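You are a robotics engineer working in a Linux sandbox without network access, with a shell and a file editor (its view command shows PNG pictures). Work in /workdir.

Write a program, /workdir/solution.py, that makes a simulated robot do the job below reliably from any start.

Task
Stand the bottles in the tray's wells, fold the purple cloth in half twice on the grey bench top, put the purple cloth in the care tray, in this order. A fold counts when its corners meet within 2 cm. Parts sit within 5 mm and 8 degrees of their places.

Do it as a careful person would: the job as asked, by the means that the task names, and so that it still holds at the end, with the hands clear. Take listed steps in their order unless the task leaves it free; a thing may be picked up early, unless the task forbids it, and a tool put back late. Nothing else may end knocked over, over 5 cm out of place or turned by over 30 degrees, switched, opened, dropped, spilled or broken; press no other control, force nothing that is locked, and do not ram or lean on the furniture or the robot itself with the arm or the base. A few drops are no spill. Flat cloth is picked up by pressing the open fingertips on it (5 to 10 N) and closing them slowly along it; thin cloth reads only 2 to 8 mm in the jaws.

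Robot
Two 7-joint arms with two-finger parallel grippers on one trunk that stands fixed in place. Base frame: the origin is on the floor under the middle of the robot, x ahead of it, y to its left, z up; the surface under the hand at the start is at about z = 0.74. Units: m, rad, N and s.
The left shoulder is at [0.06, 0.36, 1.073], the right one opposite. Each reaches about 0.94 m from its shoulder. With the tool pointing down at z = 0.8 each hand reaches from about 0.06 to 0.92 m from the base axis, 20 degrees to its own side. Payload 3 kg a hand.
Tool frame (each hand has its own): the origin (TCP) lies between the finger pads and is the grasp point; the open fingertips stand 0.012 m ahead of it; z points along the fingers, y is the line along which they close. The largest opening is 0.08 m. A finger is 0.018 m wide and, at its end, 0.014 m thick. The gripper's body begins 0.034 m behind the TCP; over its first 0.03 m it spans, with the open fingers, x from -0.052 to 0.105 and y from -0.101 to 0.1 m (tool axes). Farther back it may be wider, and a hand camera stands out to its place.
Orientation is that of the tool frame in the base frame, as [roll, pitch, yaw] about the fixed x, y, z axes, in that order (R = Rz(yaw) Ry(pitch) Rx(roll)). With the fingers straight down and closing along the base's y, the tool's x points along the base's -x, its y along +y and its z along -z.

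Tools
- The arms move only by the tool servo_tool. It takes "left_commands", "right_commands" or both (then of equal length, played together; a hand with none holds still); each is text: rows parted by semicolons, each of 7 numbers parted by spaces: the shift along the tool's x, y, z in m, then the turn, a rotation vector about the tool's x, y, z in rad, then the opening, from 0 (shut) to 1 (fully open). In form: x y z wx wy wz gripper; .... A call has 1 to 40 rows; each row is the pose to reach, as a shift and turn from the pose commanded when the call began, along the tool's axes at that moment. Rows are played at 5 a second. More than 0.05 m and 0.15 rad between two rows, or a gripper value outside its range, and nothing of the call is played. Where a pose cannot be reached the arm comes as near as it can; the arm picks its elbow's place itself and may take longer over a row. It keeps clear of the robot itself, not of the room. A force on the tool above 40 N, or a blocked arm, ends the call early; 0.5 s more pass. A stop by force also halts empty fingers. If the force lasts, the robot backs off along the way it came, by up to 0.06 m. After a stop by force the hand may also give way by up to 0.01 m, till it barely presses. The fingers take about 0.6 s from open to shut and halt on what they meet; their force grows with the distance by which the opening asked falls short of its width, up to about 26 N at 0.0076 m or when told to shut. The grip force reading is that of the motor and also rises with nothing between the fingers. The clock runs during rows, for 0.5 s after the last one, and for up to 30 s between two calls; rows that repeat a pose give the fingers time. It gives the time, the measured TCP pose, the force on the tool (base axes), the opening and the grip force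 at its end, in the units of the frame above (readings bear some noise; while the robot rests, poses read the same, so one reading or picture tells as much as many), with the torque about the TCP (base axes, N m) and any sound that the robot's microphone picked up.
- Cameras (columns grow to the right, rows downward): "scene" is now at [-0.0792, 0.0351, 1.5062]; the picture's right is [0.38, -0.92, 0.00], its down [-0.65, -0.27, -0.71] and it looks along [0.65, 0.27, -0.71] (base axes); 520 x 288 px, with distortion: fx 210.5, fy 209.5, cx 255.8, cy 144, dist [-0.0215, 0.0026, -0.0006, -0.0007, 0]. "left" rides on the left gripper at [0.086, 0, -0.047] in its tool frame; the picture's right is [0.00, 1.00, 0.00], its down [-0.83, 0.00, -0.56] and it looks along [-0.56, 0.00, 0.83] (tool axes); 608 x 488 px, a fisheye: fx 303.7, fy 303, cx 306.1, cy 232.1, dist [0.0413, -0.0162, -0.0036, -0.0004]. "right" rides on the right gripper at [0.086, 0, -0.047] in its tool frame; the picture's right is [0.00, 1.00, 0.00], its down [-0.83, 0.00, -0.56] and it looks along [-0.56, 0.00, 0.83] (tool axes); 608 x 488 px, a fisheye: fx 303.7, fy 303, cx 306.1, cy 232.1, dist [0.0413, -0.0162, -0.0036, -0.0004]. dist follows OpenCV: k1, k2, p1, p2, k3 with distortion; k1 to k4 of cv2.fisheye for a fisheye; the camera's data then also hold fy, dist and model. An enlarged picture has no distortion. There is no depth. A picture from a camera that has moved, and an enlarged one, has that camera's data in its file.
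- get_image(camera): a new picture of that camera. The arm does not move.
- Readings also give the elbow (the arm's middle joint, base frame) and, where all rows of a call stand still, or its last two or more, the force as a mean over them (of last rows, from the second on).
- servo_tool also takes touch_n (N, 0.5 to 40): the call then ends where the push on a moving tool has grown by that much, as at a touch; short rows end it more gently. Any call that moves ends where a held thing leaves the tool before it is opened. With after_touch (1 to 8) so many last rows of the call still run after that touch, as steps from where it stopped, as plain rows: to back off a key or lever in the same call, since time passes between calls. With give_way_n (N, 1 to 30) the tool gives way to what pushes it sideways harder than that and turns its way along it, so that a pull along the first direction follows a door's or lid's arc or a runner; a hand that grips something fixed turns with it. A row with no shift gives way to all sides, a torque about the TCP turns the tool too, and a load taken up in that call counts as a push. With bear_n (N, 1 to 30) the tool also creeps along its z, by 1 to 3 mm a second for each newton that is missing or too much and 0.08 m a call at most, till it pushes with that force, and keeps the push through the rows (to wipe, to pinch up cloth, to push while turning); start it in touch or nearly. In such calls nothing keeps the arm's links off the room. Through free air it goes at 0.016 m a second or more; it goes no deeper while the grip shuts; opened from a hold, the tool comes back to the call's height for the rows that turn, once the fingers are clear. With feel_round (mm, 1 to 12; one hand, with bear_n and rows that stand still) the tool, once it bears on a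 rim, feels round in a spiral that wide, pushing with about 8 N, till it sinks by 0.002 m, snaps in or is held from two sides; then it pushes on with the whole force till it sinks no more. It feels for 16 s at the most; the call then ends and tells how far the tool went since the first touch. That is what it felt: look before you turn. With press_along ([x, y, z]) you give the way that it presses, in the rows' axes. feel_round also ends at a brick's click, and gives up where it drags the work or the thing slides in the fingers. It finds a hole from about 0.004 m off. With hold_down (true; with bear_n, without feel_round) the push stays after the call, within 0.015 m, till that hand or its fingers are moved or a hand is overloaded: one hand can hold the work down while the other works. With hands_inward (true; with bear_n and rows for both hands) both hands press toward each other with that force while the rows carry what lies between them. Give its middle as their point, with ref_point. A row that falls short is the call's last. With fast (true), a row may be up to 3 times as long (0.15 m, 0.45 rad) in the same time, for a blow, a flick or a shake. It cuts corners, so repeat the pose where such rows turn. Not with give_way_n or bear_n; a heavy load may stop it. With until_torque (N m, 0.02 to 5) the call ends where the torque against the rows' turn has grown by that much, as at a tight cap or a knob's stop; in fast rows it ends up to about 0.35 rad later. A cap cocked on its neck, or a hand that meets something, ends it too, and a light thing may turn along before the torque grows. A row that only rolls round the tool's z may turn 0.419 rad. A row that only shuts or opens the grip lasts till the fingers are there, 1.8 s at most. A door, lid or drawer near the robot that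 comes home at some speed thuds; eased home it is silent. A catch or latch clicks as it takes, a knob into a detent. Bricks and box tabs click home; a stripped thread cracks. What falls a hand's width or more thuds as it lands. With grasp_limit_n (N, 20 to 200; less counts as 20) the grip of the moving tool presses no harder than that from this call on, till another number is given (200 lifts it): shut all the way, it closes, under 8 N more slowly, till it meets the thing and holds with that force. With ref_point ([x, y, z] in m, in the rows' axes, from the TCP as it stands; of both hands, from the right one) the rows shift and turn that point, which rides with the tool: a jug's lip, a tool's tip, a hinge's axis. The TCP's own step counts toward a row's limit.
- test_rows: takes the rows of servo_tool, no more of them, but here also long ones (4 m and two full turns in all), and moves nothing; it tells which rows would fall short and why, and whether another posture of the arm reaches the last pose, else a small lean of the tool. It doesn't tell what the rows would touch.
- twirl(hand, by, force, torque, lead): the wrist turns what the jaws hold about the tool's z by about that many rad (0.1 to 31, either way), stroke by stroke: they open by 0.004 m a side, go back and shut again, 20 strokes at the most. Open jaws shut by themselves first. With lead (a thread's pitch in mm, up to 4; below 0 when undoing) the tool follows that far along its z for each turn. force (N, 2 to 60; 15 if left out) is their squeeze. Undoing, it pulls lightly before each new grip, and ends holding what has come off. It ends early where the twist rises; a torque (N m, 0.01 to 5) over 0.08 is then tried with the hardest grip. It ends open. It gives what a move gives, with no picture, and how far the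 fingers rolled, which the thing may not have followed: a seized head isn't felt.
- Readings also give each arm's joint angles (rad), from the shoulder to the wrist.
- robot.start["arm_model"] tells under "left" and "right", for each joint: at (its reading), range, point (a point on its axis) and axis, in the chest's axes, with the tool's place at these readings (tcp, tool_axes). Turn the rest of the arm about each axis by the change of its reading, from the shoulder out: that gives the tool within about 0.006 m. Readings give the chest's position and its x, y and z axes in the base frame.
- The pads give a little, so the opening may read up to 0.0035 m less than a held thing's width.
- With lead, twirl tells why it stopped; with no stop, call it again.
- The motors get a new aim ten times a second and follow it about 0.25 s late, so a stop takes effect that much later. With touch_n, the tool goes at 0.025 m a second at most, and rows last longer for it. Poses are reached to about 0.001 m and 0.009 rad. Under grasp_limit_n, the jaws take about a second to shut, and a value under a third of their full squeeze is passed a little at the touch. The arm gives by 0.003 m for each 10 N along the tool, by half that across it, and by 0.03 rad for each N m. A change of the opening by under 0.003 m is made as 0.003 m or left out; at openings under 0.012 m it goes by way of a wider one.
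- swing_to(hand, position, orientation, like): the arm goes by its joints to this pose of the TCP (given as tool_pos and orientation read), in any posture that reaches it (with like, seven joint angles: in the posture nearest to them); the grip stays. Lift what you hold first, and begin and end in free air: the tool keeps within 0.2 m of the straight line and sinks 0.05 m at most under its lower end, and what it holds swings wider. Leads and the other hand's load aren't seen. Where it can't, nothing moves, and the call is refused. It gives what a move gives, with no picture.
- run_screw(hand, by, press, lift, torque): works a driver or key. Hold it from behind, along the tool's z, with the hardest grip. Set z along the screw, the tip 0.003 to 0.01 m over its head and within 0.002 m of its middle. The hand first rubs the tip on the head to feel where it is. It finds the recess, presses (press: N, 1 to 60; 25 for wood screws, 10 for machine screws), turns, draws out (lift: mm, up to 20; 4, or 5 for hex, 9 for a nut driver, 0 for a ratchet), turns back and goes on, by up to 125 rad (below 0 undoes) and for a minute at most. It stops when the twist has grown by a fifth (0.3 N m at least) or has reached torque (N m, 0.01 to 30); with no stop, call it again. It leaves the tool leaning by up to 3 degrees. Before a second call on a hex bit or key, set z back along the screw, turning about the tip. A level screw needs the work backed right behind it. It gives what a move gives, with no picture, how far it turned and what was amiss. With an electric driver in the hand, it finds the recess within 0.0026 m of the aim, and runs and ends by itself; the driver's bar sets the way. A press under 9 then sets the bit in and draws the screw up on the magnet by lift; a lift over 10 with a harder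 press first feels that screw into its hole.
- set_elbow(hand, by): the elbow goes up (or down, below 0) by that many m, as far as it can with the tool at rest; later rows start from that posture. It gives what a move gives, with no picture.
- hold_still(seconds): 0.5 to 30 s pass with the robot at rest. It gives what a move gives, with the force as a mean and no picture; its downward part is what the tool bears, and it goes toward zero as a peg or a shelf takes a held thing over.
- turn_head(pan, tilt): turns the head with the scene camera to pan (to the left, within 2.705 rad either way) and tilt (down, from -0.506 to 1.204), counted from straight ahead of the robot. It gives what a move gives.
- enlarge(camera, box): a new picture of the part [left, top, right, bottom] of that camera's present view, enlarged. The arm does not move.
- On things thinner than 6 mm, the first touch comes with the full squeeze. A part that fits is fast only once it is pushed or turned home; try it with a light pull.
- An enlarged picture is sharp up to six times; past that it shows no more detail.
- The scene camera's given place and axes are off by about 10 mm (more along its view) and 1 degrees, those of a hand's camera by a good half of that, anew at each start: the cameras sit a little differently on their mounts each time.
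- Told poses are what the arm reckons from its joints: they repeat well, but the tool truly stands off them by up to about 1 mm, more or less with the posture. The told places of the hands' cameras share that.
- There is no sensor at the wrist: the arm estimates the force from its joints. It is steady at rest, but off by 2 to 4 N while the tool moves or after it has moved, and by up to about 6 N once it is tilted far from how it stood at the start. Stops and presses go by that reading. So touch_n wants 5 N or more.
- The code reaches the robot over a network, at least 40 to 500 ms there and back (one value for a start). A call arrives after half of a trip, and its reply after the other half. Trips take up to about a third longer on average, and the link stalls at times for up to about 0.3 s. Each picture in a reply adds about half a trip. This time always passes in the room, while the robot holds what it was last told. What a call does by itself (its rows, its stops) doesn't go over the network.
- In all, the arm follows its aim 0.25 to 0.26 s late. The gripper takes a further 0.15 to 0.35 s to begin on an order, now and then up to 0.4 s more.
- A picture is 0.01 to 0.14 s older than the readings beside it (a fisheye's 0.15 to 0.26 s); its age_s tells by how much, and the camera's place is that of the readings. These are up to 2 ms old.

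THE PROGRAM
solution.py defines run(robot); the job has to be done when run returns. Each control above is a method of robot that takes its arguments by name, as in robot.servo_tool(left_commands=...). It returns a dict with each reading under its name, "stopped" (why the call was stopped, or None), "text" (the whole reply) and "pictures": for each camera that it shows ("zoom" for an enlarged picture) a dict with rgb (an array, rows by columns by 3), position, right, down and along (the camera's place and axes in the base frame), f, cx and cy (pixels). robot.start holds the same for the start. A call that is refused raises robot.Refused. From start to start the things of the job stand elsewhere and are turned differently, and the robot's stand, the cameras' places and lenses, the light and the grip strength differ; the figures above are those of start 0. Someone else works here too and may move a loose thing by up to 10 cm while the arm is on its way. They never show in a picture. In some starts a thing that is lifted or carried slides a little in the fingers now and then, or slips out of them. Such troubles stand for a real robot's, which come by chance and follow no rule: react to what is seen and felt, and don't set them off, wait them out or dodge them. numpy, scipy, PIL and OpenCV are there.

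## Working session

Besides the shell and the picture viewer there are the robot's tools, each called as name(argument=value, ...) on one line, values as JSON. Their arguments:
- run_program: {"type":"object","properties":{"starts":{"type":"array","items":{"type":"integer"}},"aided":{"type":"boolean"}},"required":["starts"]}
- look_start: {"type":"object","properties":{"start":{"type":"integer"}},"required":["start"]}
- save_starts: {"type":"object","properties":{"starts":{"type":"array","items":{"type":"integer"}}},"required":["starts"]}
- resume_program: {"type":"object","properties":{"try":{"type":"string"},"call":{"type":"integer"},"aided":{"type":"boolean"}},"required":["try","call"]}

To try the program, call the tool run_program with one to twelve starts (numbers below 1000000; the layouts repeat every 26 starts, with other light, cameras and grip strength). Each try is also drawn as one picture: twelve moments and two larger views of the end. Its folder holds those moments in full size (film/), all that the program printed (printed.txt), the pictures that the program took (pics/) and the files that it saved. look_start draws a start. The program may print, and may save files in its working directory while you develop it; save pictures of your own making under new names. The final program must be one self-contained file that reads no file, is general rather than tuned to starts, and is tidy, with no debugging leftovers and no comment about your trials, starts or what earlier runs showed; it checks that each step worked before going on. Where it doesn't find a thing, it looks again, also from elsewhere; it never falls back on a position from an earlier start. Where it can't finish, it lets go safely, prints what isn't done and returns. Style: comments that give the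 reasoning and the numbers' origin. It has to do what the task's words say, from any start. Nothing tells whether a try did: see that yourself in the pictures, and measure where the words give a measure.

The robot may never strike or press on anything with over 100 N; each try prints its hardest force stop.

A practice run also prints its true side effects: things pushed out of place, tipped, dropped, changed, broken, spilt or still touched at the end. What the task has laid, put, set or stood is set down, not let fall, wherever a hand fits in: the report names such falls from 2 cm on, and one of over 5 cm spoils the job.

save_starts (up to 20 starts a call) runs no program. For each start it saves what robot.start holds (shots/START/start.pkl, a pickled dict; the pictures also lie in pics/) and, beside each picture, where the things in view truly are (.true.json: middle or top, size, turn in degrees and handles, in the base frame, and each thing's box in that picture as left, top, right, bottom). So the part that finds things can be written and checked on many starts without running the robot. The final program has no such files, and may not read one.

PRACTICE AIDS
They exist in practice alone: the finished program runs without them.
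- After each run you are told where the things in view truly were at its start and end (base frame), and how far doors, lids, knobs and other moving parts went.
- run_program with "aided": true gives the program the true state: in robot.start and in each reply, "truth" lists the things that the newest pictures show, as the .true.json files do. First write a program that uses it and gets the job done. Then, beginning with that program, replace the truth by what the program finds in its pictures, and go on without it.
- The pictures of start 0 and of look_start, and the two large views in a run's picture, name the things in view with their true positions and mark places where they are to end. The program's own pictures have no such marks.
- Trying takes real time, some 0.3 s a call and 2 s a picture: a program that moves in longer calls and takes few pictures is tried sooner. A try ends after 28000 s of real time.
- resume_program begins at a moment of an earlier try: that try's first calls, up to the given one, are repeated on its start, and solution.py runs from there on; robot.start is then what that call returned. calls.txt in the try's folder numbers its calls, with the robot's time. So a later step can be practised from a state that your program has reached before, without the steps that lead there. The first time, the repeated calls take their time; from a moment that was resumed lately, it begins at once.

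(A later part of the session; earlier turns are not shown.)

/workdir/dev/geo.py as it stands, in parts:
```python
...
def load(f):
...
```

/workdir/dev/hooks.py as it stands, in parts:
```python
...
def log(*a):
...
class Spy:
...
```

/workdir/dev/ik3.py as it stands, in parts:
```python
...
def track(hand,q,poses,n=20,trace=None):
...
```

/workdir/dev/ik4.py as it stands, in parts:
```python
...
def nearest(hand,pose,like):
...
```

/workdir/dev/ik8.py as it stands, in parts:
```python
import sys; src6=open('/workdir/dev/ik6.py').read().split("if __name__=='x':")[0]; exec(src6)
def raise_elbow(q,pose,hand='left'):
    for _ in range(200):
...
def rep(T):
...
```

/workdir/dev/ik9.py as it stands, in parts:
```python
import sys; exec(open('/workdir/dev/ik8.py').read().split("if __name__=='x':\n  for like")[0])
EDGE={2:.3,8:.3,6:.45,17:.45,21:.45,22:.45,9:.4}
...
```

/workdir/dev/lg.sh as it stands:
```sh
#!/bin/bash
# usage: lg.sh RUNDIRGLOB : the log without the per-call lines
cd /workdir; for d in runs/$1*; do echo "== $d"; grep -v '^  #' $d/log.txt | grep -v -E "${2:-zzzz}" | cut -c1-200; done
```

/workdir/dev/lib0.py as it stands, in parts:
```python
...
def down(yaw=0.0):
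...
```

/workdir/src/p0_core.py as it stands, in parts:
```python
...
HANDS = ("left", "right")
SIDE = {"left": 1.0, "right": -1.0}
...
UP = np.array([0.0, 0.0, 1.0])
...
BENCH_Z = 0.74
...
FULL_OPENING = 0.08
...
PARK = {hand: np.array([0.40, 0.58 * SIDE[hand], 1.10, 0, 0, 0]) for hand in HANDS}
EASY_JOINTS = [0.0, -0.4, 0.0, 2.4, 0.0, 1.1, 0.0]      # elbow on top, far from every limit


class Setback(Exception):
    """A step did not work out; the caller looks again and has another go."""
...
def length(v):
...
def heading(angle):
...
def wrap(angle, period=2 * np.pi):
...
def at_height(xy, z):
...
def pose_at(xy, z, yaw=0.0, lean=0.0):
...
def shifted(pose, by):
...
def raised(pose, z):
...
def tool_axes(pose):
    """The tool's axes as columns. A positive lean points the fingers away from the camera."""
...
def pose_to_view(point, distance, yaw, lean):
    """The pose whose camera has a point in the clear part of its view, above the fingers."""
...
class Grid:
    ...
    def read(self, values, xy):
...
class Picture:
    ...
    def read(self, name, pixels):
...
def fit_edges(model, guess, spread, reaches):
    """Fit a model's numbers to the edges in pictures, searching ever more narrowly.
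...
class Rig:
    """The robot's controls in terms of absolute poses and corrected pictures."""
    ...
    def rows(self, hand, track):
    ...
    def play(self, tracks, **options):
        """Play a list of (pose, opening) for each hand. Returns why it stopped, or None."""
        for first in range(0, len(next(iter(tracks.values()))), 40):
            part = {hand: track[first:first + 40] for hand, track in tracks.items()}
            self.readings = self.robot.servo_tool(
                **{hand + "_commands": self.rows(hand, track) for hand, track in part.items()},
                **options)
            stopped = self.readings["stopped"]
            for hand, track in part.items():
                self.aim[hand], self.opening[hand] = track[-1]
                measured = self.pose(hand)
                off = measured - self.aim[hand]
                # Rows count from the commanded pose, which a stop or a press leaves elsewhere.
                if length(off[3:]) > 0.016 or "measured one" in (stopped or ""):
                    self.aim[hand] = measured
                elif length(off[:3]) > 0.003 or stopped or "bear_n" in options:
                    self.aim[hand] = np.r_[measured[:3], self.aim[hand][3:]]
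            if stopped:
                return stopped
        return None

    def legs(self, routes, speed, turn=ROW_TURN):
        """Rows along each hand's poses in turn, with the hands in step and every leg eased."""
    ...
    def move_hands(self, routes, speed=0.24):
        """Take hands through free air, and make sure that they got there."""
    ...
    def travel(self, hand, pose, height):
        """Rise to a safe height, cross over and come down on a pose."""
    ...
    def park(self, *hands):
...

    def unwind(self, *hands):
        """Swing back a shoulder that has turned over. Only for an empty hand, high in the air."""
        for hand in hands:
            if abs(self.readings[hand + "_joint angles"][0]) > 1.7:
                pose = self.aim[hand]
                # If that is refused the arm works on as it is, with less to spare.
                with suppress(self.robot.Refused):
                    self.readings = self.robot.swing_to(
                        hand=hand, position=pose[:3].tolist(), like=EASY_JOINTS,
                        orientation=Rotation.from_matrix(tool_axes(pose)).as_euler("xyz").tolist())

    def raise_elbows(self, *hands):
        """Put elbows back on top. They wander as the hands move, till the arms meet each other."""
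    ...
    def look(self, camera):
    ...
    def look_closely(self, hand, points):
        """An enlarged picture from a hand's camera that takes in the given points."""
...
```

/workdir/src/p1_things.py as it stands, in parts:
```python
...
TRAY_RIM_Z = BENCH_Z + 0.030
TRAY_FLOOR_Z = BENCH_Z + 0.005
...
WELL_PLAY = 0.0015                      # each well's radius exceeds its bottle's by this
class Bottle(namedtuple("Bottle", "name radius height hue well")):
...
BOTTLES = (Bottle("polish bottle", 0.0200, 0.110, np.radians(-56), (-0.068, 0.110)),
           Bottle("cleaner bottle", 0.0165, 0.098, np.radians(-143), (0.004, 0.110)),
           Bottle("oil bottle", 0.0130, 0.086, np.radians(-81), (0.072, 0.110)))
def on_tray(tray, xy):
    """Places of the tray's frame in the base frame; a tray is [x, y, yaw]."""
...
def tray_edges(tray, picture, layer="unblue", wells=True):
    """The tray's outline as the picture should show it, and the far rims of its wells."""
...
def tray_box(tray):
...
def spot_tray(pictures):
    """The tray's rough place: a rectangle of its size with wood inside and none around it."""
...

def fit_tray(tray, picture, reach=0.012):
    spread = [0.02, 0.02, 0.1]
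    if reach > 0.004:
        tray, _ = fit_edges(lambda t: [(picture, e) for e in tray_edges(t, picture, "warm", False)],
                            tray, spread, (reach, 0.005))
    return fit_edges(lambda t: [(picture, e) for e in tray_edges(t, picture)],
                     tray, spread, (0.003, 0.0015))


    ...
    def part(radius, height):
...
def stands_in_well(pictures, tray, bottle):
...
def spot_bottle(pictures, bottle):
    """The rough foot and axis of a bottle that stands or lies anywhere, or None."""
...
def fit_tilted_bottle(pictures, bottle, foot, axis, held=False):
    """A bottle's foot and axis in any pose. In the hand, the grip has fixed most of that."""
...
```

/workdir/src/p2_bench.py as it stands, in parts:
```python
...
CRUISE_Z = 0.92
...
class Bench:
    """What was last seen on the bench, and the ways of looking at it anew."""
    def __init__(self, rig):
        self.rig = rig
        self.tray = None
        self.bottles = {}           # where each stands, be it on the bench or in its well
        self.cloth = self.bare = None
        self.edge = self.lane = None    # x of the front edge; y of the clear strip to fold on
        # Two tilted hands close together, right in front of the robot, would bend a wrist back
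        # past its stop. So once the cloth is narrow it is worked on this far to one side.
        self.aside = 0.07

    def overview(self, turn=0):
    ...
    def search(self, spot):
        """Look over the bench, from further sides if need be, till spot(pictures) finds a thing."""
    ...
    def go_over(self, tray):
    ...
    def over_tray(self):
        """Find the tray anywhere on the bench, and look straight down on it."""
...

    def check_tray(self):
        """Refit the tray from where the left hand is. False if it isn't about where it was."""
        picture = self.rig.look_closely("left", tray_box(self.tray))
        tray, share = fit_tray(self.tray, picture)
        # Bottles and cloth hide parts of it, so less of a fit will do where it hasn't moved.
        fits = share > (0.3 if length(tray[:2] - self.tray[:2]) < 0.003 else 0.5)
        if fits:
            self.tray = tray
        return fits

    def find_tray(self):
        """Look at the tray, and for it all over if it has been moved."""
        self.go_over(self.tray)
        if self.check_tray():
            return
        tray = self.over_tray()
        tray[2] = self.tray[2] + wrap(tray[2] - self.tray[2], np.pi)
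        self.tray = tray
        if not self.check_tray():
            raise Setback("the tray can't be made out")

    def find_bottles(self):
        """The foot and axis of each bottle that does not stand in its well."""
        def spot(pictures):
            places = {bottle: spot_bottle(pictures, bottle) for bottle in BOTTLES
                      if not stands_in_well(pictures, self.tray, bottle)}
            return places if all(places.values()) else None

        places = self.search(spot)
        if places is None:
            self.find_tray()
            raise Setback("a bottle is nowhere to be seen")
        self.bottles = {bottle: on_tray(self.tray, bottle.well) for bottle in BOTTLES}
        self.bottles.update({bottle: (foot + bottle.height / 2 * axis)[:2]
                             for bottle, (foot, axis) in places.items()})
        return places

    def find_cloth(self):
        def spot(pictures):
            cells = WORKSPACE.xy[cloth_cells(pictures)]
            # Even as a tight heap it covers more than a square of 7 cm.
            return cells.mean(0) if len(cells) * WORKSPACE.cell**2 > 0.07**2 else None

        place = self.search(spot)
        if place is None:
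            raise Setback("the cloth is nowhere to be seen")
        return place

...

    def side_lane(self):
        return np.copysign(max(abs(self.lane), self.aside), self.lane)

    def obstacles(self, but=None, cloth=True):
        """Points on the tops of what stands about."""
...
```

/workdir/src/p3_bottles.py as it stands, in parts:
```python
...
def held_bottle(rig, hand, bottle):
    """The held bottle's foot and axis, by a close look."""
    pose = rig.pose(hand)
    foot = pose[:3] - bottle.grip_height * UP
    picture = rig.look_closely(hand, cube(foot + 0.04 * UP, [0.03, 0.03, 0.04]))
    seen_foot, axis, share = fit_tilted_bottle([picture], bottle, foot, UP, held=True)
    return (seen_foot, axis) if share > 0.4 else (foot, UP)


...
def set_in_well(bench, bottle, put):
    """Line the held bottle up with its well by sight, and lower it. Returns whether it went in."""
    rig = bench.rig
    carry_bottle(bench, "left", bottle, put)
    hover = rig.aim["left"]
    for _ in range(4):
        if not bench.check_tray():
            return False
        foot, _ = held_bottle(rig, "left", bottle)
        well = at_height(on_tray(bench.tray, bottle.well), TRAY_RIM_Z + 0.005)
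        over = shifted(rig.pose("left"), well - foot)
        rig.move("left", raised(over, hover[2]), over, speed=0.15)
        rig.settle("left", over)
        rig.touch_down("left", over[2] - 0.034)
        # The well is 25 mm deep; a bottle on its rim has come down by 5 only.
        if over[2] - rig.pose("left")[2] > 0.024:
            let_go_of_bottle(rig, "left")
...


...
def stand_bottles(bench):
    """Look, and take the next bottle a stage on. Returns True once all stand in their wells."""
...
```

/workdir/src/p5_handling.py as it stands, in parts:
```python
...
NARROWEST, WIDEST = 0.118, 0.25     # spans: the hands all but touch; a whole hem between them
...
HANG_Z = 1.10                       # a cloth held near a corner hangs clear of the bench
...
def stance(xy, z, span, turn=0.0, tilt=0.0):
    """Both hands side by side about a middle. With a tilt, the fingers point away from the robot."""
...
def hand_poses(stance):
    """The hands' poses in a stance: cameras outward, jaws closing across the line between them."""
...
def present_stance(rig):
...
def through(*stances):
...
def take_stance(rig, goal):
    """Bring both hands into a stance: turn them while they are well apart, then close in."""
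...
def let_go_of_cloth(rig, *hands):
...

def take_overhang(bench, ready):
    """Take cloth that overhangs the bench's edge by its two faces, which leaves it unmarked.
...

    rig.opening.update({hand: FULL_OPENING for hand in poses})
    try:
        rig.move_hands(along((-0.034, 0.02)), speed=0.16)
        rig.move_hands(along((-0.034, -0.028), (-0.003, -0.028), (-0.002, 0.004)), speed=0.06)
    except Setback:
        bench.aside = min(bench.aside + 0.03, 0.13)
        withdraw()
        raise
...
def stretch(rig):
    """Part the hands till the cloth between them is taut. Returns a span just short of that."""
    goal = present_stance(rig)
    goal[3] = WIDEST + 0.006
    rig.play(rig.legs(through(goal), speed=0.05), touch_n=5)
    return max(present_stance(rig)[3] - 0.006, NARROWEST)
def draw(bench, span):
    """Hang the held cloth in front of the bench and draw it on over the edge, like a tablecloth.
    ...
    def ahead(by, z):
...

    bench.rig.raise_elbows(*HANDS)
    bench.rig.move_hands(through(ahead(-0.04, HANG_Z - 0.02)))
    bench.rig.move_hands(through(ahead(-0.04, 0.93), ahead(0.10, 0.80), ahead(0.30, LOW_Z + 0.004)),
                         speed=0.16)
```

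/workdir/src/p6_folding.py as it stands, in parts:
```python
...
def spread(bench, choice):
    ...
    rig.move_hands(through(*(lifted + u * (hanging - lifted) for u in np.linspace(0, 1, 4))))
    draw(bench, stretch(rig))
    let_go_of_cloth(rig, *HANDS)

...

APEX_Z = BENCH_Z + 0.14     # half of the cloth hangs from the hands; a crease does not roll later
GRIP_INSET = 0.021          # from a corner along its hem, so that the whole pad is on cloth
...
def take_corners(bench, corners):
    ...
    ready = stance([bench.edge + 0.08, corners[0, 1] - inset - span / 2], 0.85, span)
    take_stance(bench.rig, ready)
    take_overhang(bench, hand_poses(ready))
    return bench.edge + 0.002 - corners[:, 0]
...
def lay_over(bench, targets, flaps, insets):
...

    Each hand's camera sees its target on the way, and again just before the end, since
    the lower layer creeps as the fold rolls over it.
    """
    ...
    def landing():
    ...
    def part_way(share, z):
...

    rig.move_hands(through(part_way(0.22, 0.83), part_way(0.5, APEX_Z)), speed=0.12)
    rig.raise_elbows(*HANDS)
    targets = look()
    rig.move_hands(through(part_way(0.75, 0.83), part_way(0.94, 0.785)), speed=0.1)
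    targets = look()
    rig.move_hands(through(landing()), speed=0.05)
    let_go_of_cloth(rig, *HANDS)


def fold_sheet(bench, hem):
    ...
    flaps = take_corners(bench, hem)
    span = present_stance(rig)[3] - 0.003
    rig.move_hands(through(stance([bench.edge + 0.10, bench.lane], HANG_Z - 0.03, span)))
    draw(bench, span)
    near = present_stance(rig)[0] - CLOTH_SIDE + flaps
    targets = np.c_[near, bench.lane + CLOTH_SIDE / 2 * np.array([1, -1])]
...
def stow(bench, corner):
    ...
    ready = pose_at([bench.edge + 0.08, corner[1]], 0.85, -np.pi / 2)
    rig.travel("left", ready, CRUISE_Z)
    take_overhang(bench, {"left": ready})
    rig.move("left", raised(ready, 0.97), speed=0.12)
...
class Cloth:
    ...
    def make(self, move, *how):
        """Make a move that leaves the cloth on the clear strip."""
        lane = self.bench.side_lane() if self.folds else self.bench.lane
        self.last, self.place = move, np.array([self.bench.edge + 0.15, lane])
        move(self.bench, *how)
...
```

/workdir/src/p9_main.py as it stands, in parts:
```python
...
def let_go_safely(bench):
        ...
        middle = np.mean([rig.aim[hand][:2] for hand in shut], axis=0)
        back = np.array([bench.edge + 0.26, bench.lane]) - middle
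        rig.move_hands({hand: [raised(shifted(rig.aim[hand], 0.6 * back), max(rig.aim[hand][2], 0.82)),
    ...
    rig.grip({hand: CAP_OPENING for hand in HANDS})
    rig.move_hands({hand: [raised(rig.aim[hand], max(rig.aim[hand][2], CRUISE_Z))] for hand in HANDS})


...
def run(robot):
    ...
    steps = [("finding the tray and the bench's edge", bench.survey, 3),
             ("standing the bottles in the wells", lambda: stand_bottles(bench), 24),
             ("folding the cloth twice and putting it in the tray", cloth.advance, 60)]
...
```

```bash
cd /workdir && cat > dev/ik10.py <<'EOF'
import sys; exec(open('/workdir/dev/ik8.py').read().split("if __name__=='x':\n  for like")[0])
OUT=[-1.1,0.85,1.5,2.6,-1.1,0.8,-0.3]
def case(kind,E,lane,ap):
    span={'strip':0.12,'sheet':0.245,'stow':0.245}[kind]
    if kind=='stow': lane=lane-span/2
    H=lambda *a:hand_poses(stance(*a))['left']
    R=H([E+0.08,lane],0.85,span)
    P=[pose_at([0.45,R[1]+ap],0.98,R[3]),R,H([E-0.008,lane],0.80,span,0,0.6),H([E-0.008,lane],0.745,span,0,0.6),H([E+0.024,lane],0.775,span,0,0.6),H([E-0.008,lane],0.775,span,0,0.6)]
    if kind=='strip': P+=[H([E+0.05,lane],0.83,span,0,0.47),H([E+0.125,lane],0.88,span,0,0.3),H([E+0.19,lane],0.83,span,0,0.15),H([E+0.25,lane],0.765,span,0,0)]
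    elif kind=='sheet': P+=[H([E+0.10,lane],1.07,span),H([E-0.04,lane],1.08,span),H([E-0.04,lane],0.93,span),H([E+0.1,lane],0.8,span),H([E+0.3,lane],0.768,span),H([E+0.175,lane],0.88,span),H([E+0.05,lane],0.765,span)]
    else: P+=[H([E+0.10,lane],1.07,span)]
    q=nearest('left',P[0],OUT); T=[q]; q=track('left',q,P,8,T)
    V=pose_to_view(np.array([E+0.15,lane,0.743]),0.36,0,-0.26); o=[rep(T)]
    for g in (V,PARK['left']):
        T2=[q]; track('left',q,[P[-1],raised(P[-1],0.92),g],16,T2); o.append(rep(T2)[:8]+' q3 %.1f'%T2[-1][2])
    return ' '.join(o)
for ap in (0.12,):
    for kind in ('strip','sheet','stow'):
      print(kind)
      for E in (0.30,0.35,0.45):
        print('  ',E,' | '.join(case(kind,E,lane,ap) for lane in (-0.08,0.0,0.08)))
EOF
python3 dev/ik10.py
```

```text
[[-2.86 -1.73 -2.86  0.1  -2.86 -0.58 -3.65]
 [ 2.86  1.73  2.86  3.04  2.86  3.12  2.08]]
strip
   0.3  0.46 j4 q6> 0.49 s0.18  0.63 j2 q3 1.1  0.40 j1 q3 2.2 |  0.25 j4 q6> 0.46 s0.19  0.65 j2 q3 1.3  0.40 j1 q3 2.2 |  0.05 j4 q6> 0.53 s0.18  0.63 j2 q3 1.6  0.41 j1 q3 2.2
   0.35  0.53 j4 q6> 0.52 s0.17  0.56 j2 q3 1.1  0.39 j1 q3 2.2 |  0.33 j4 q6> 0.49 s0.18  0.58 j2 q3 1.2  0.39 j1 q3 2.2 |  0.16 j4 q6> 0.54 s0.17  0.56 j2 q3 1.4  0.40 j1 q3 2.2
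   0.45  0.40 j2 q6> 0.55 s0.17  0.40 j2 q3 0.9  0.36 j1 q3 2.2 |  0.43 j2 q6> 0.53 s0.18  0.43 j2 q3 1.0  0.37 j1 q3 2.2 |  0.32 j5 q6> 0.55 s0.18  0.43 j2 q3 1.2  0.39 j1 q3 2.2
sheet
   0.3  0.31 j4 q6> 0.48 s0.35  0.44 j4 q3 1.0  0.23 j4 q3 2.2 |  0.12 j4 q6> 0.39 s0.33  0.28 j4 q3 1.9  0.19 j4 q3 2.2 | -0.04 j4 q6> 0.32 s0.32  0.15 j4 q3 2.1  0.14 j4 q3 2.2
   0.35  0.39 j4 q6> 0.53 s0.28  0.56 j4 q3 0.9  0.30 j4 q3 2.2 |  0.22 j4 q6> 0.51 s0.29  0.41 j4 q3 1.1  0.28 j4 q3 2.2 |  0.08 j4 q6> 0.50 s0.31  0.30 j4 q3 1.2  0.26 j4 q3 2.2
   0.45  0.44 j2 q6> 0.69 s0.25  0.83 j2 q3 0.8  0.35 j1 q3 2.2 |  0.45 j4 q6> 0.65 s0.28  0.70 j4 q3 0.9  0.35 j1 q3 2.2 |  0.33 j4 q6> 0.66 s0.30  0.60 j4 q3 1.0  0.34 j1 q3 2.2
stow
   0.3  0.68 j4 q6> 0.80 s0.20  0.90 j4 q3 0.9  0.33 j4 q3 2.1 |  0.46 j4 q6> 0.62 s0.29  0.68 j4 q3 1.0  0.32 j4 q3 2.1 |  0.26 j4 q6> 0.57 s0.37  0.51 j4 q3 1.2  0.30 j4 q3 2.1
   0.35  0.74 j4 q6> 0.82 s0.19  0.78 j2 q3 0.9  0.39 j4 q3 2.1 |  0.53 j4 q6> 0.67 s0.25  0.81 j4 q3 0.9  0.38 j4 q3 2.2 |  0.33 j4 q6> 0.59 s0.29  0.64 j4 q3 1.1  0.37 j4 q3 2.2
   0.45  0.73 j2 q6> 0.82 s0.18 -28.63 j q3 -21.2  0.39 j1 q3 2.2 |  0.62 j4 q6> 0.74 s0.22  0.48 j4 q3 0.8  0.38 j1 q3 2.2 |  0.52 j4 q6> 0.67 s0.27  0.88 j2 q3 0.9  0.37 j1 q3 2.2
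```

```bash
cd /workdir && cat dev/t7.py dev/t8.py; for d in runs/05[35]*; do echo -n "$d: "; awk '/fit_tray/{n++; s=s" "$NF} /^set_in_well/{printf "[%s %s:%s] ", substr($2,2,3), $NF, s; n=0; s=""} /LANE/{exit}' $d/log.txt | sed 's/)//g'; echo; done
```

```text
exec(open('/workdir/dev/load.py').read())
import re
def cases(run):
    """(picture, tray before, log line) of every check_tray in a run"""
    L=open(run+'/log.txt').read().splitlines(); zs=sorted(glob.glob(run+'/pics/*_zoom.png')); k=-1; out=[]
    m=[l for l in L if l.startswith('fit_mounts')][-1]
    nums=lambda t:np.array(re.findall(r'-?\d+\.\d*',t),float)
    tray=nums(m.split('->')[1])[:3]; mount=nums(m.split('left:')[1])[:6]
    grey=bench_grey(loadpic(sorted(glob.glob(run+'/pics/*_left.png'))[1],'left').data)
    for i,l in enumerate(L):
        if 'enlarge' in l and l.startswith('  #'):
            k+=1
            if i+1<len(L) and L[i+1].startswith('fit_tray'): out.append((loadpic(zs[k],'left',mount,grey),tray,L[i+1]))
    return out
if __name__=='__main__':
    ims=[]
    for run,idx in (('055_start47',(0,6,7,8)),('055_start28',(1,4)),('055_start34',(1,2))):
        C=cases('/workdir/runs/'+run)
        for i in idx:
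            p,t,l=C[i]; im=np.clip(p.data['rgb'][...,::-1]*(220/p.grey.mean()),0,255).astype(np.uint8)
            im=draw(p,tray_edges(t,p),im); ims.append(cv2.resize(im,(640,int(640*im.shape[0]/im.shape[1])))); print(l,p.size)
    H=max(i.shape[0] for i in ims); ims=[np.pad(i,((0,H-i.shape[0]),(0,0),(0,0))) for i in ims]
    cv2.imwrite('/workdir/tmp/m.png',np.vstack([np.hstack(ims[i:i+2]) for i in range(0,8,2)]))
__name__='x'; exec(open('/workdir/dev/t7.py').read())
rng=np.random.default_rng(0)
for run in sorted(glob.glob('/workdir/runs/05[35]_*')):
    try: C=cases(run)
    except Exception as e: continue
    out=[];bad=[]
    for p,t,l in C[:12]:
        p.posts=[(at_height(on_tray(t,b.well),TRAY_FLOOR_Z+b.height+0.05),b.radius+0.005) for b in BOTTLES]
        t2,sh=fit_tray(t,p,0.003)
        W=[b.well for b in BOTTLES]
        out.append('%s%.2f/%.1f'%('^' if p.position[2]>1.0 else '',sh,1000*length(on_tray(t2,W)-on_tray(t,W)).max()))
        m=0
        for d in ([0.03,0],[0,0.03],[-0.03,0],[0,-0.03],[0.008,0],[0,0.008],[0,-0.008]):
            g=np.r_[on_tray(t,d),t[2]]; g2,sh=fit_tray(g,p,0.003)
            if length(g2[:2]-t[:2])>0.002: m=max(m,sh)
        bad.append('%.2f'%m)
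    print(run[-11:],' '.join(out),' false:',' '.join(bad))
runs/053_start0: [pol True: 0.7980] [cle True: 0.6392] [oil True: 0.5270] 
runs/053_start17: [pol True: 0.7684] [cle True: 0.6556] [oil True: 0.5781] 
runs/053_start2: [pol True: 0.7097] [cle True: 0.4900] [oil True: 0.3421] 
runs/053_start3: [pol True: 0.8444] [cle True: 0.6429] [oil True: 0.3944] 
runs/055_start28: [pol True: 0.7391] [cle False: 0.3368] [cle True: 0.7185 0.5158] [oil False: 0.3000] [oil True: 0.5630 0.3143] 
runs/055_start30: 
runs/055_start32: [pol True: 0.6019] [cle True: 0.5076] [oil True: 0.5000] 
runs/055_start34: [pol True: 0.5227] [cle True: 0.3839] [oil False: 0.3368] [oil True: 0.7029 0.3646] 
runs/055_start35: [pol True: 0.6500] [cle True: 0.5851] [oil True: 0.5143] 
runs/055_start39: [pol True: 0.6705] [cle True: 0.6800] [oil True: 0.4444] 
runs/055_start47: [pol False: 0.4138] [pol False: 0.8986 0.4253] [pol False: 0.8841 0.4483] [pol True: 0.8913 0.7528] [cle True: 0.4062] [oil False: 0.2394] [oil False: 0.6159 0.3099 0.2535] 
runs/055_start48: [pol True: 0.6506] [cle True: 0.5755] [oil True: 0.6024] 
```

```bash
cd /workdir && python3 dev/t8.py; grep -h -A3 "fit_mounts" runs/055_start{28,32,34,35,39,47,48}/log.txt | grep fit_mounts | cut -c1-100; for s in 28 32 34 35 39 47 48; do python3 - <<EOF
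import json,glob
T=json.load(open(glob.glob('/workdir/shots/%d/pics/*scene.true.json'%($s%26))[0]))['things']
print([(t['centre'],t['yaw']) for t in T if t['name']=='care tray'])
EOF
done
```

```text
/053_start0 0.90/0.7 0.91/0.6 0.83/0.4 ^0.97/0.8  false: 0.87 0.66 0.55 0.88
053_start17 0.96/1.2 0.95/1.9 0.82/2.4 ^1.00/0.5  false: 0.96 0.60 0.47 0.48
/053_start2 0.67/0.3 0.68/0.9 0.57/1.3  false: 0.79 0.61 0.51
/053_start3 1.00/0.1 0.97/0.9 0.67/0.7 ^1.00/0.6  false: 0.75 0.62 0.53 0.70
055_start28 0.90/0.8 0.83/0.7 ^0.68/0.5 0.64/0.5 0.56/0.7 ^0.68/0.5 0.55/0.6  false: 0.88 0.66 0.49 0.67 0.36 0.62 0.49
055_start32 0.71/1.2 0.93/0.9 0.75/1.5 ^0.92/0.5  false: 0.57 0.75 0.58 0.56
055_start34 0.88/1.8 0.67/1.7 1.00/0.7 ^0.95/0.3 1.00/0.8  false: 0.85 0.82 0.68 0.88 0.74
055_start35 0.88/1.6 0.93/1.6 0.75/1.6 ^0.73/0.7  false: 0.55 0.58 0.46 0.65
055_start39 0.95/1.8 0.93/1.4 0.73/1.5 ^0.60/1.9  false: 0.69 0.56 0.50 0.51
055_start47 0.92/1.3 ^0.73/0.9 0.92/1.7 ^0.71/0.7 0.88/0.9 ^0.73/0.7 0.92/0.6 0.47/1.4 0.51/1.3 ^0.62/0.4 0.62/2.0 0.63/1.5  false: 0.91 0.42 0.91 0.41 0.91 0.62 0.62 0.40 0.30 0.49 0.49 0.50
055_start48 0.98/1.1 0.15/1.7 0.75/1.4 ^0.97/0.4  false: 0.86 0.15 0.60 0.56
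fit_mounts ([0.584 0.42  0.942]) -> ([0.577 0.419 4.063], {left: [-0.001 -0.005  0.003  0.001  0.   
fit_mounts ([0.78  0.436 2.67 ]) -> ([0.785 0.436 2.67 ], {left: [ 0.005  0.007  0.007  0.001 -0.001
fit_mounts ([0.608 0.408 3.037]) -> ([0.601 0.406 6.165], {left: [-0.001 -0.001 -0.013  0.008  0.   
fit_mounts ([0.528 0.384 0.052]) -> ([0.534 0.387 3.186], {left: [ 0.006  0.003  0.003 -0.006  0.   
fit_mounts ([0.628 0.368 1.466]) -> ([0.628 0.36  1.478], {left: [-0.001  0.    -0.002 -0.006 -0.011
fit_mounts ([0.672 0.444 0.838]) -> ([0.677 0.436 3.956], {left: [-0.007  0.002  0.006 -0.005  0.004
fit_mounts ([0.668 0.44  0.157]) -> ([0.672 0.439 0.179], {left: [ 0.     0.005  0.004 -0.004 -0.009
[([0.577, 0.421, 0.755], -127.0)]
[([0.784, 0.434, 0.755], 153.0)]
[([0.601, 0.406, 0.755], -7.0)]
[([0.534, 0.387, 0.755], -178.0)]
[([0.63, 0.359, 0.755], 85.0)]
[([0.677, 0.434, 0.755], -133.0)]
[([0.672, 0.44, 0.755], 10.0)]
```

```bash
cd /workdir && dev/lg.sh 055_start47 'stands_in|fit_bottle|fit_tray|plan_carry|spot_tray|^ \[|spot_bottle.*0.    0.    1.|spot_bottle.*0. 0. 1.' | cut -c1-230 | head -90
```

```text
== runs/055_start47
fit_mounts ([0.672 0.444 0.838]) -> ([0.677 0.436 3.956], {left: [-0.007  0.002  0.006 -0.005  0.004  0.004], right: [ 0.009  0.004  0.005  0.    -0.003  0.002]}, 0.8123)
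relay_place (pol) -> [ 0.584 -0.148]
CARRY right polish bottle [15, 15, 15, 15, 15, 15, 15, 15, 15, 15, 15, 15, 15, 15]
CARRY left polish bottle [15, 15, 15, 15, 15, 15, 15, 15, 15, 15, 15, 15, 15, 15, 15, 15, 15, 15, 15, 15, 15, 25, 45, 45, 45, 45, 45, 25, 15, 25, 45, 45, 45, 45, 45, 45]
set_in_well (pol, [0.803 0.41  0.848 0.067 0.    0.   ]) -> False
CARRY left polish bottle [45, 45, 45, 45, 45, 25, 15, 25, 45, 45, 45, 45, 45, 25, 15, 15, 15, 15, 15, 15, 15, 15, 15, 15, 15, 15, 15, 15, 15, 15, 15, 15, 15, 15, 15, 15]
SETBACK the polish bottle would not go into its well #69
CARRY left polish bottle [15, 15, 15, 15, 15, 15, 15, 15, 15, 15, 15, 15, 15, 15, 15, 15, 15, 15, 15, 15, 15, 25, 45, 45, 45, 45, 45, 25, 15, 25, 45, 45, 45, 45, 45, 45]
set_in_well (pol, [0.803 0.41  0.848 0.067 0.    0.   ]) -> False
CARRY left polish bottle [45, 45, 45, 45, 45, 25, 15, 25, 45, 45, 45, 45, 45, 25, 15, 15, 15, 15, 15, 15, 15, 15, 15, 15, 15, 15, 15, 15, 15, 15, 15, 15, 15, 15, 15, 15]
SETBACK the polish bottle would not go into its well #90
CARRY left polish bottle [15, 15, 15, 15, 15, 15, 15, 15, 15, 15, 15, 15, 15, 15, 15, 15, 15, 15, 15, 15, 15, 25, 45, 45, 45, 45, 45, 25, 15, 25, 45, 45, 45, 45, 45, 45]
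SETBACK stopped in row 25 (left hand): the held thing left the tool; the commanded pose is now the measured one #104
CARRY left polish bottle [15, 25, 45, 45, 45, 45, 45, 25, 15, 15, 15, 15, 25, 45, 45, 45, 45, 45]
set_in_well (pol, [0.804 0.41  0.848 0.067 0.    0.   ]) -> False
CARRY left polish bottle [45, 45, 45, 45, 25, 15, 15, 15, 25, 45, 45, 45, 45, 45, 25, 15, 15]
SETBACK the polish bottle would not go into its well #125
CARRY left polish bottle [25, 45, 45, 45, 45, 45, 25, 15, 15, 15, 15, 15, 25, 45, 45, 45, 45, 45]
fit_tilted_bottle (pol, [0.803 0.409 0.785], [0. 0. 1.]) -> ([0.802 0.41  0.788], [-0.012 -0.008  1.   ], 0.9038)
set_in_well (pol, [0.804 0.41  0.848 0.067 0.    0.   ]) -> True
CARRY left cleaner bottle [15, 15, 15, 15, 15, 15, 15, 15, 15, 15, 15, 15, 15, 15, 15, 15, 15, 15, 25, 45, 45, 45, 45, 45, 45, 45, 45]
fit_tilted_bottle (cle, [0.753 0.357 0.784], [0. 0. 1.]) -> ([0.752 0.357 0.787], [-0.023  0.003  1.   ], 0.8654)
set_in_well (cle, [ 0.754  0.357  0.836 -0.004  0.     0.   ]) -> True
relay_place (oil) -> [ 0.672 -0.056]
CARRY right oil bottle [15, 15, 15, 15, 15, 15, 15, 15, 15]
CARRY left oil bottle [15, 15, 15, 15, 15, 15, 15, 15, 15, 15, 15, 15, 15, 15, 15, 15, 25, 45, 45, 45, 45, 45]
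set_in_well (oil, [0.707 0.308 0.824 0.119 0.    0.   ]) -> False
CARRY left oil bottle [45, 45, 45, 45, 25, 15, 15, 15, 15, 15, 15, 15, 15, 15, 15, 15, 15, 15, 15, 15, 15, 15]
SETBACK the oil bottle would not go into its well #209
CARRY left oil bottle [15, 15, 15, 15, 15, 15, 15, 15, 15, 15, 15, 15, 15, 15, 15, 15, 25, 45, 45, 45, 45, 45]
SETBACK stopped in row 5 (left hand): the held thing left the tool; the commanded pose is now the measured one #223
spot_bottle (oil) -> ([ 0.655 -0.101  0.753], [0.987 0.159 0.   ])
fit_tilted_bottle (oil, [ 0.655 -0.101  0.753], [0.987 0.159 0.   ]) -> ([ 0.653 -0.097  0.753], [0.982 0.106 0.156], 0.3580)
fit_tilted_bottle (oil, [ 0.697 -0.094  0.733], [0. 0. 1.]) -> ([ 0.697 -0.098  0.725], [0.246 0.171 0.954], 0.1534)
relay_place (oil) -> [ 0.612 -0.032]
plan_righting (oil, [ 0.653 -0.097  0.753], [0.982 0.106 0.156]) -> (right, [ 0.731 -0.089  0.765  3.249  0.     0.   ], [ 0.612 -0.032  0.819 -0.864 -1.414  0.   ])
SHORT #240 right hand out of reach, approached as far as the arm can: row 26 (row 26: the arm is stretched; short by 0.003 m and 0.105 rad) [ 0.46  1.35  0.46  0.46 -0.8   2.02 -0.52]
SETBACK row 1 steps farther than a row can; nothing moved #240
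SHORT #241 right hand out of reach, approached as far as the arm can: row 8 (row 8: the arm is stretched; short by 0.01 m and 0.0 rad) [ 0.51  1.43  0.28  0.43 -0.64  1.94 -0.52]
SHORT #243 right hand out of reach, approached as far as the arm can: row 1 (row 1: the arm is stretched; short by 0.013 m and 0.0 rad) [ 0.51  1.41  0.28  0.45 -0.63  1.93 -0.52]
SHORT #245 right hand out of reach, approached as far as the arm can: row 1 (row 1: the arm is stretched; short by 0.013 m and 0.0 rad) [ 0.52  1.42  0.24  0.44 -0.6   1.94 -0.52]
SHORT #246 right hand out of reach, approached as far as the arm can: row 1 (row 1: the arm is stretched; short by 0.012 m and 0.0 rad) [ 0.53  1.38  0.18  0.49 -0.55  1.91 -0.53]
SHORT #247 right hand out of reach, approached as far as the arm can: row 5 (row 5: the arm is stretched; short by 0.011 m and 0.0 rad) [ 0.64  1.18 -0.17  0.49 -0.27  2.07 -0.67]
SHORT #248 right hand out of reach, approached as far as the arm can: row 1 (row 1: the arm is stretched; short by 0.008 m and 0.0 rad) [ 0.64  1.18 -0.17  0.49 -0.27  2.08 -0.67]
SHORT #249 right hand out of reach, approached as far as the arm can: row 1 (row 1: the arm is stretched; short by 0.006 m and 0.0 rad) [ 0.64  1.17 -0.17  0.48 -0.27  2.08 -0.67]
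SETBACK a hand fell short of its pose #249
SHORT #252 right hand out of reach, approached as far as the arm can: row 1 (row 1: the arm is stretched; short by 0.011 m and 0.0 rad) [ 0.72  1.14 -0.42  0.54 -0.08  2.06 -0.74]
SHORT #253 right hand out of reach, approached as far as the arm can: row 1 (row 1: the arm is stretched; short by 0.008 m and 0.0 rad) [ 0.71  1.16 -0.43  0.49 -0.07  2.1  -0.74]
SHORT #254 right hand out of reach, approached as far as the arm can: row 1 (row 1: the arm is stretched; short by 0.006 m and 0.0 rad) [ 0.71  1.16 -0.43  0.48 -0.07  2.1  -0.74]
SETBACK a hand fell short of its pose #254
spot_bottle (oil) -> ([0.7   0.002 0.753], [-0.525 -0.851  0.   ])
fit_tilted_bottle (oil, [0.7   0.002 0.753], [-0.525 -0.851  0.   ]) -> ([0.698 0.006 0.752], [-0.411 -0.911 -0.033], 0.7784)
fit_tilted_bottle (oil, [ 0.678 -0.035  0.733], [0. 0. 1.]) -> ([ 0.679 -0.037  0.761], [-0.394  0.274  0.877], 0.2045)
relay_place (oil) -> [ 0.592 -0.02 ]
plan_righting (oil, [0.698 0.006 0.752], [-0.411 -0.911 -0.033]) -> (right, [ 0.666 -0.066  0.756  1.147  0.25   0.   ], [ 0.592 -0.02   0.819  3.769 -1.354  0.   ])
SHORT #272 right hand out of reach, approached as far as the arm can: row 31 (row 31: joint 5 at its end (1 is at the shoulder); short by 0.003 m and 0.122 rad) [ 0.67  0.47 -0.08  2.17 -2.86  0.71 -0
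SHORT #273 right hand out of reach, approached as far as the arm can: row 2 (row 2: joint 5 at its end (1 is at the shoulder); short by 0.002 m and 0.105 rad) [ 0.32  0.48  0.26  2.19 -2.86  0.76 -0.2
SHORT #274 right hand out of reach, approached as far as the arm can: row 2 (row 2: joint 5 at its end (1 is at the shoulder); short by 0.002 m and 0.105 rad) [ 0.42  0.47  0.17  2.19 -2.86  0.75 -0.2
SETBACK a hand fell short of its pose #274
CARRY left oil bottle [15, 15, 15, 15, 15, 15, 15, 15, 15, 15, 15, 15, 15, 25, 45, 45, 45, 45, 45]
fit_tilted_bottle (oil, [0.708 0.308 0.785], [0. 0. 1.]) -> ([0.709 0.309 0.784], [-0.002 -0.011  1.   ], 0.8846)
set_in_well (oil, [0.708 0.308 0.824 0.12  0.    0.   ]) -> False
CARRY left oil bottle [45, 45, 45, 45, 25, 15, 15, 15, 15, 15, 15, 15, 15, 15, 15, 15, 15, 15, 15]
SETBACK stopped in row 19 (left hand): the held thing left the tool; the commanded pose is now the measured one #301
spot_bottle (oil) -> ([0.6   0.073 0.753], [-0.23  -0.973  0.   ])
SETBACK the polish bottle is not where it was seen #312
```

```bash
cd /workdir && python3 - <<'EOF'
import re
def sub(f,a,b,n=1):
    s=open(f).read(); assert s.count(a)>=1,(f,a); assert n!=1 or s.count(a)==1,(f,a,s.count(a)); open(f,'w').write(s.replace(a,b))
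f='src/p0_core.py'
sub(f,'''EASY_JOINTS = [0.0, -0.4, 0.0, 2.4, 0.0, 1.1, 0.0]      # elbow on top, far from every limit
''','''
# Postures, alike for both arms. With the elbow on top, all joints are far from their stops as
# long as the fingers point down. Tilted near the robot they would line up with the forearm,
# where the wrist has to spin round; by the arm model, an elbow well out keeps 0.4 rad from that.
ELBOW_UP = [0.0, -0.4, 0.0, 2.4, 0.0, 1.1, 0.0]
ELBOW_OUT = [-1.1, 0.85, 1.5, 2.6, -1.1, 0.8, -0.3]
''')
sub(f,'''            stopped = self.readings["stopped"]
            for hand, track in part.items():
                self.aim[hand], self.opening[hand] = track[-1]
                measured = self.pose(hand)
                off = measured - self.aim[hand]
''','''            stopped, short = self.readings["stopped"], False
            for hand, track in part.items():
                self.aim[hand], self.opening[hand] = track[-1]
                measured = self.pose(hand)
                off = measured - self.aim[hand]
                short |= length(off[:3]) > 0.01 or length(off[3:]) > 0.04
''')
sub(f,'''            if stopped:
                return stopped
        return None

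    def legs''','''            if stopped or short:
                break
        return stopped

    def legs''')
sub(f,'''    def unwind(self, *hands):
        """Swing back a shoulder that has turned over. Only for an empty hand, high in the air."""
        for hand in hands:
            if abs(self.readings[hand + "_joint angles"][0]) > 1.7:
                pose = self.aim[hand]
                # If that is refused the arm works on as it is, with less to spare.
                with suppress(self.robot.Refused):
                    self.readings = self.robot.swing_to(
                        hand=hand, position=pose[:3].tolist(), like=EASY_JOINTS,
                        orientation=Rotation.from_matrix(tool_axes(pose)).as_euler("xyz").tolist())
''','''    def swing(self, hand, pose, posture):
        """Go to a pose in a chosen posture. Only for an empty hand, high up and far from the other."""
        self.readings = self.robot.swing_to(
            hand=hand, position=pose[:3].tolist(), like=posture,
            orientation=Rotation.from_matrix(tool_axes(pose)).as_euler("xyz").tolist())
        self.aim[hand] = pose
        if self.readings["stopped"]:
            self.aim[hand] = self.pose(hand)
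            raise Setback(self.readings["stopped"])

    def unwind(self, *hands):
        """Swing back an arm whose shoulder has turned over, or whose elbow is far out."""
        for hand in hands:
            joints = self.readings[hand + "_joint angles"]
            if abs(joints[0]) > 1.7 or abs(joints[2]) > 0.8:
                # If that is refused the arm works on as it is, with less to spare.
                with suppress(self.robot.Refused):
                    self.swing(hand, self.aim[hand], ELBOW_UP)
''')

f='src/p1_things.py'
sub(f,'''def fit_tray(tray, picture, reach=0.012):
    spread = [0.02, 0.02, 0.1]
    if reach > 0.004:
        tray, _ = fit_edges(lambda t: [(picture, e) for e in tray_edges(t, picture, "warm", False)],
                            tray, spread, (reach, 0.005))
''','''def fit_tray(tray, picture, rough=False):
    """The tray's exact place from a close or a rough one, and how well it fits there."""
    spread = [0.02, 0.02, 0.1]
    # A bottle may stand in any of the wells, or be held over it.
    picture.posts = [(at_height(on_tray(tray, bottle.well), TRAY_FLOOR_Z + bottle.height + 0.05),
                      bottle.radius + 0.005) for bottle in BOTTLES]
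    if rough:
        tray, _ = fit_edges(lambda t: [(picture, e) for e in tray_edges(t, picture, "warm", False)],
                            tray, spread, (0.012, 0.005))
''')

f='src/p2_bench.py'
sub(f,'''        # Two tilted hands close together, right in front of the robot, would bend a wrist back
        # past its stop. So once the cloth is narrow it is worked on this far to one side.
        self.aside = 0.07
''','')
s=open(f).read()
a=s.index('    def check_tray(self):'); b=s.index('    def find_cloth(self):')
s=s[:a]+'''    def find_tray(self):
        """Look down on the tray, after a search if it has gone, and fit its place anew."""
        self.go_over(self.tray)
        rough = spot_tray([self.rig.look("left")])
        if rough is None or length(rough[:2] - self.tray[:2]) > 0.05:
            rough = self.over_tray()
        rough[2] = self.tray[2] + wrap(rough[2] - self.tray[2], np.pi)
        picture = self.rig.look_closely("left", tray_box(rough))
        fits = [fit_tray(rough, picture, rough=True)]
        if length(rough[:2] - self.tray[:2]) < 0.012:
            fits.append(fit_tray(self.tray, picture))
        tray, share = max(fits, key=lambda fit: fit[1])
        if share < 0.4:
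            raise Setback("the tray can't be made out")
        self.tray = tray

    def find_bottles(self):
        """The foot and axis of each bottle that does not stand in its well."""
        def spot(pictures):
            tray = spot_tray(pictures)
            if tray is None or length(tray[:2] - self.tray[:2]) > 0.015:
                self.find_tray()
            places = {bottle: spot_bottle(pictures, bottle) for bottle in BOTTLES
                      if not stands_in_well(pictures, self.tray, bottle)}
            return places if all(places.values()) else None

        places = self.search(spot)
        if places is None:
            self.find_tray()
            raise Setback("a bottle is nowhere to be seen")
        self.bottles = {bottle: on_tray(self.tray, bottle.well) for bottle in BOTTLES}
        self.bottles.update({bottle: (foot + bottle.height / 2 * axis)[:2]
                             for bottle, (foot, axis) in places.items()})
        return places

'''+s[b:]
s=s.replace('''    def side_lane(self):
        return np.copysign(max(abs(self.lane), self.aside), self.lane)

''','')
open(f,'w').write(s)

f='src/p3_bottles.py'
sub(f,'''    hover = rig.aim["left"]
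    for _ in range(4):
        if not bench.check_tray():
            return False
        foot, _ = held_bottle(rig, "left", bottle)
        well = at_height(on_tray(bench.tray, bottle.well), TRAY_RIM_Z + 0.005)
        over''','''    hover = rig.aim["left"]
    # Seen by the same camera from the same place, well and bottle share their errors.
    tray, share = fit_tray(bench.tray, rig.look_closely("left", tray_box(bench.tray)))
    middle = on_tray(tray if share > 0.4 else bench.tray, bottle.well)
    for nudge in ([0, 0], *(1.2 * WELL_PLAY * heading(np.arange(5) * 0.8 * np.pi))):
        foot = held_bottle(rig, "left", bottle)
        well = at_height(middle + nudge, TRAY_RIM_Z + 0.005)
        over''')
sub(f,'''    """The held bottle's foot and axis, by a close look."""''','''    """The held bottle's foot, by a close look."""''')
sub(f,'''    seen_foot, axis, share = fit_tilted_bottle([picture], bottle, foot, UP, held=True)
    return (seen_foot, axis) if share > 0.4 else (foot, UP)''','''    seen_foot, _, share = fit_tilted_bottle([picture], bottle, foot, UP, held=True)
    return seen_foot if share > 0.4 else foot''')

f='src/p5_handling.py'
sub(f,'''    rig.opening.update({hand: FULL_OPENING for hand in poses})
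    try:
''','''    for hand, pose in ready.items():
        rig.swing(hand, pose_at([0.45, pose[1] + 0.12 * SIDE[hand]], 0.98, pose[3]), ELBOW_OUT)
    rig.opening.update({hand: FULL_OPENING for hand in poses})
    rig.move_hands({hand: [pose] for hand, pose in ready.items()})
    try:
''')
sub(f,'''        bench.aside = min(bench.aside + 0.03, 0.13)
''','')
sub(f,'''    goal[3] = WIDEST + 0.006
''','''    goal[3] = WIDEST
''')
sub(f,'''    bench.rig.raise_elbows(*HANDS)
    bench.rig.move_hands(through(ahead(-0.04, HANG_Z - 0.02)))''','''    bench.rig.move_hands(through(ahead(-0.04, HANG_Z - 0.02)))''')

f='src/p6_folding.py'
sub(f,'''    draw(bench, stretch(rig))
    let_go''','''    rig.raise_elbows(*HANDS)
    draw(bench, stretch(rig))
    let_go''')
sub(f,'''    take_stance(bench.rig, ready)
    take_overhang''','''    take_overhang''')
sub(f,'''    rig.travel("left", ready, CRUISE_Z)
    take_overhang''','''    take_overhang''')
sub(f,'''    span = present_stance(rig)[3] - 0.003
    rig.move_hands(through(stance([bench.edge + 0.10, bench.lane], HANG_Z - 0.03, span)))
    draw(bench, span)
    near''','''    rig.move_hands(through(stance([bench.edge + 0.10, bench.lane], HANG_Z - 0.03, present_stance(rig)[3])))
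    draw(bench, stretch(rig))
    near''')
sub(f,'''    rig.move_hands(through(part_way(0.22, 0.83), part_way(0.5, APEX_Z)), speed=0.12)
    rig.raise_elbows(*HANDS)
    targets = look()
    rig.move_hands(through(part_way(0.75, 0.83), part_way(0.94, 0.785)), speed=0.1)
    targets = look()
    rig.move_hands(through(landing()), speed=0.05)
    let_go_of_cloth(rig, *HANDS)
''','''    apex, rising = APEX_Z, [part_way(0.22, 0.83)]
    for _ in range(3):
        rig.move_hands(through(*rising, part_way(0.5, apex)), speed=0.12)
        targets = look()
        rig.move_hands(through(part_way(0.75, 0.83), part_way(0.94, 0.785)), speed=0.1)
        targets = look()
        rig.move_hands(through(landing()), speed=0.05)
        before, targets = targets, look()
        creep = way * (targets - before)[:, 0]
        if creep.max() < 0.005:
            break
        # The upper layer was too short and dragged the lower: peel it back and lift more of it.
        apex, rising = apex + 0.7 * creep.max(), [part_way(0.8, 0.83)]
    let_go_of_cloth(rig, *HANDS)
''')
sub(f,'''    Each hand's camera sees its target on the way, and again just before the end, since
    the lower layer creeps as the fold rolls over it.''','''    Each hand's camera sees its target on the way, just before the end and once more before
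    letting go, since the lower layer creeps as the fold rolls over it.''')
sub(f,'''        lane = self.bench.side_lane() if self.folds else self.bench.lane
        self.last, self.place = move, np.array([self.bench.edge + 0.15, lane])''','''        self.last, self.place = move, np.array([self.bench.edge + 0.15, self.bench.lane])''')
sub(f,'bench.side_lane()','bench.lane',2)
sub(f,'APEX_Z = BENCH_Z + 0.14  ','APEX_Z = BENCH_Z + 0.143 ')

f='src/p9_main.py'
sub(f,'''    rig.move_hands({hand: [raised(rig.aim[hand], max(rig.aim[hand][2], CRUISE_Z))] for hand in HANDS})
''','''    # Hands that are close together also part, or the arms might block each other.
    apart = 0.05 * (length(rig.aim["left"][:2] - rig.aim["right"][:2]) < 0.2)
    rig.move_hands({hand: [shifted(raised(rig.aim[hand], max(rig.aim[hand][2], CRUISE_Z)),
                                   [0, SIDE[hand] * apart])] for hand in HANDS})
''')
sub(f,'lambda: stand_bottles(bench), 24','lambda: stand_bottles(bench), 40')
EOF
grep -n EASY_JOINTS -r src dev/*.py | cut -c1-80
cat > dev/e11.py <<'EOF'
def run(robot):
    rig=Rig(Spy(robot)); bench=Bench(rig)
    rig.park(*HANDS)
    def J(tag): log(tag,*[np.round(rig.readings[h+'_joint angles'],2).tolist() for h in HANDS])
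    # what does test_rows give?
    for P in ([pose_at([0.6,0.2],1.0),pose_at([0.6,0.0],0.95,1.0)],[pose_at([0.6,0.2],1.0),pose_at([1.2,0.0],0.95,1.0),pose_at([0.6,0.0],0.95,1.0)],[pose_at([0.6,0.2],1.0),pose_at([0.6,0.2],1.0,1.5),pose_at([0.6,0.2],1.0,3.0)]):
        r=robot.test_rows(left_commands=rig.rows('left',[(p,0.08) for p in P])); log('TEST',{k:v for k,v in r.items() if k not in('pictures','truth')})
    for E,lane in ((0.30,0),(0.30,-0.03),(0.30,0.04),(0.35,0.08),(0.45,0.0),(0.45,-0.08)):
      for span in (0.12,0.245):
        log('CASE',E,lane,span)
        try:
            rig.move_hands({'left':[raised(rig.aim['left'],max(0.92,rig.aim['left'][2])),pose_at([E+0.17,lane],1.06,0,-0.26)],'right':[raised(rig.aim['right'],max(0.92,rig.aim['right'][2])),PARK['right']]}); J('view');rig.unwind(*HANDS); rig.raise_elbows(*HANDS); J('view2')
            ready=hand_poses(stance([E+0.08,lane],0.86,span))
            for hand,pose in ready.items(): rig.swing(hand, pose_at([0.45, pose[1] + 0.12 * SIDE[hand]], 0.98, pose[3]), ELBOW_OUT); log('off',rig.pose(hand)-rig.aim[hand])
            rig.move_hands({h:[p] for h,p in ready.items()}); J('ready'); log('off',[rig.pose(h)-rig.aim[h] for h in HANDS])
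            rig.move_hands(through(stance([E-0.008,lane],0.80,span,0,0.6)),speed=0.16); J('tilted')
            z=0.745 if E<0.42 else 0.80
            rig.move_hands(through(stance([E-0.008,lane],z,span,0,0.6),stance([E+0.023,lane],z,span,0,0.6),stance([E+0.024,lane],z+0.03,span,0,0.6),stance([E-0.008,lane],z+0.01,span,0,0.6)),speed=0.1); J('low')
            if span<0.2: rig.move_hands(through(stance([E+0.05,lane],0.84,0.12,0,0.47),stance([E+0.125,lane],0.89,0.12,0,0.3),stance([E+0.19,lane],0.87,0.12,0,0.15),stance([E+0.25,lane],0.86,0.12,0,0.0)),speed=0.2)
            else: rig.move_hands(through(*(stance([E+a,lane],z,span) for a,z in ((0.1,1.07),(-0.04,1.08),(-0.04,0.93),(0.1,0.86),(0.3,0.87),(0.05,0.86)))))
            J('end')
        except (Setback,robot.Refused) as e: log('SETBACK',e); J('fail'); rig.move_hands(through(stance([E+0.2,lane],0.95,0.3)))
EOF
dev/mk.sh e11.py
```

```text
dev/ik9.py:10:    for y,like in ((-0.02,OUT),(0.08,OUT),(-0.02,EASY_JOINTS),(0.0
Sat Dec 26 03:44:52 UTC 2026
```

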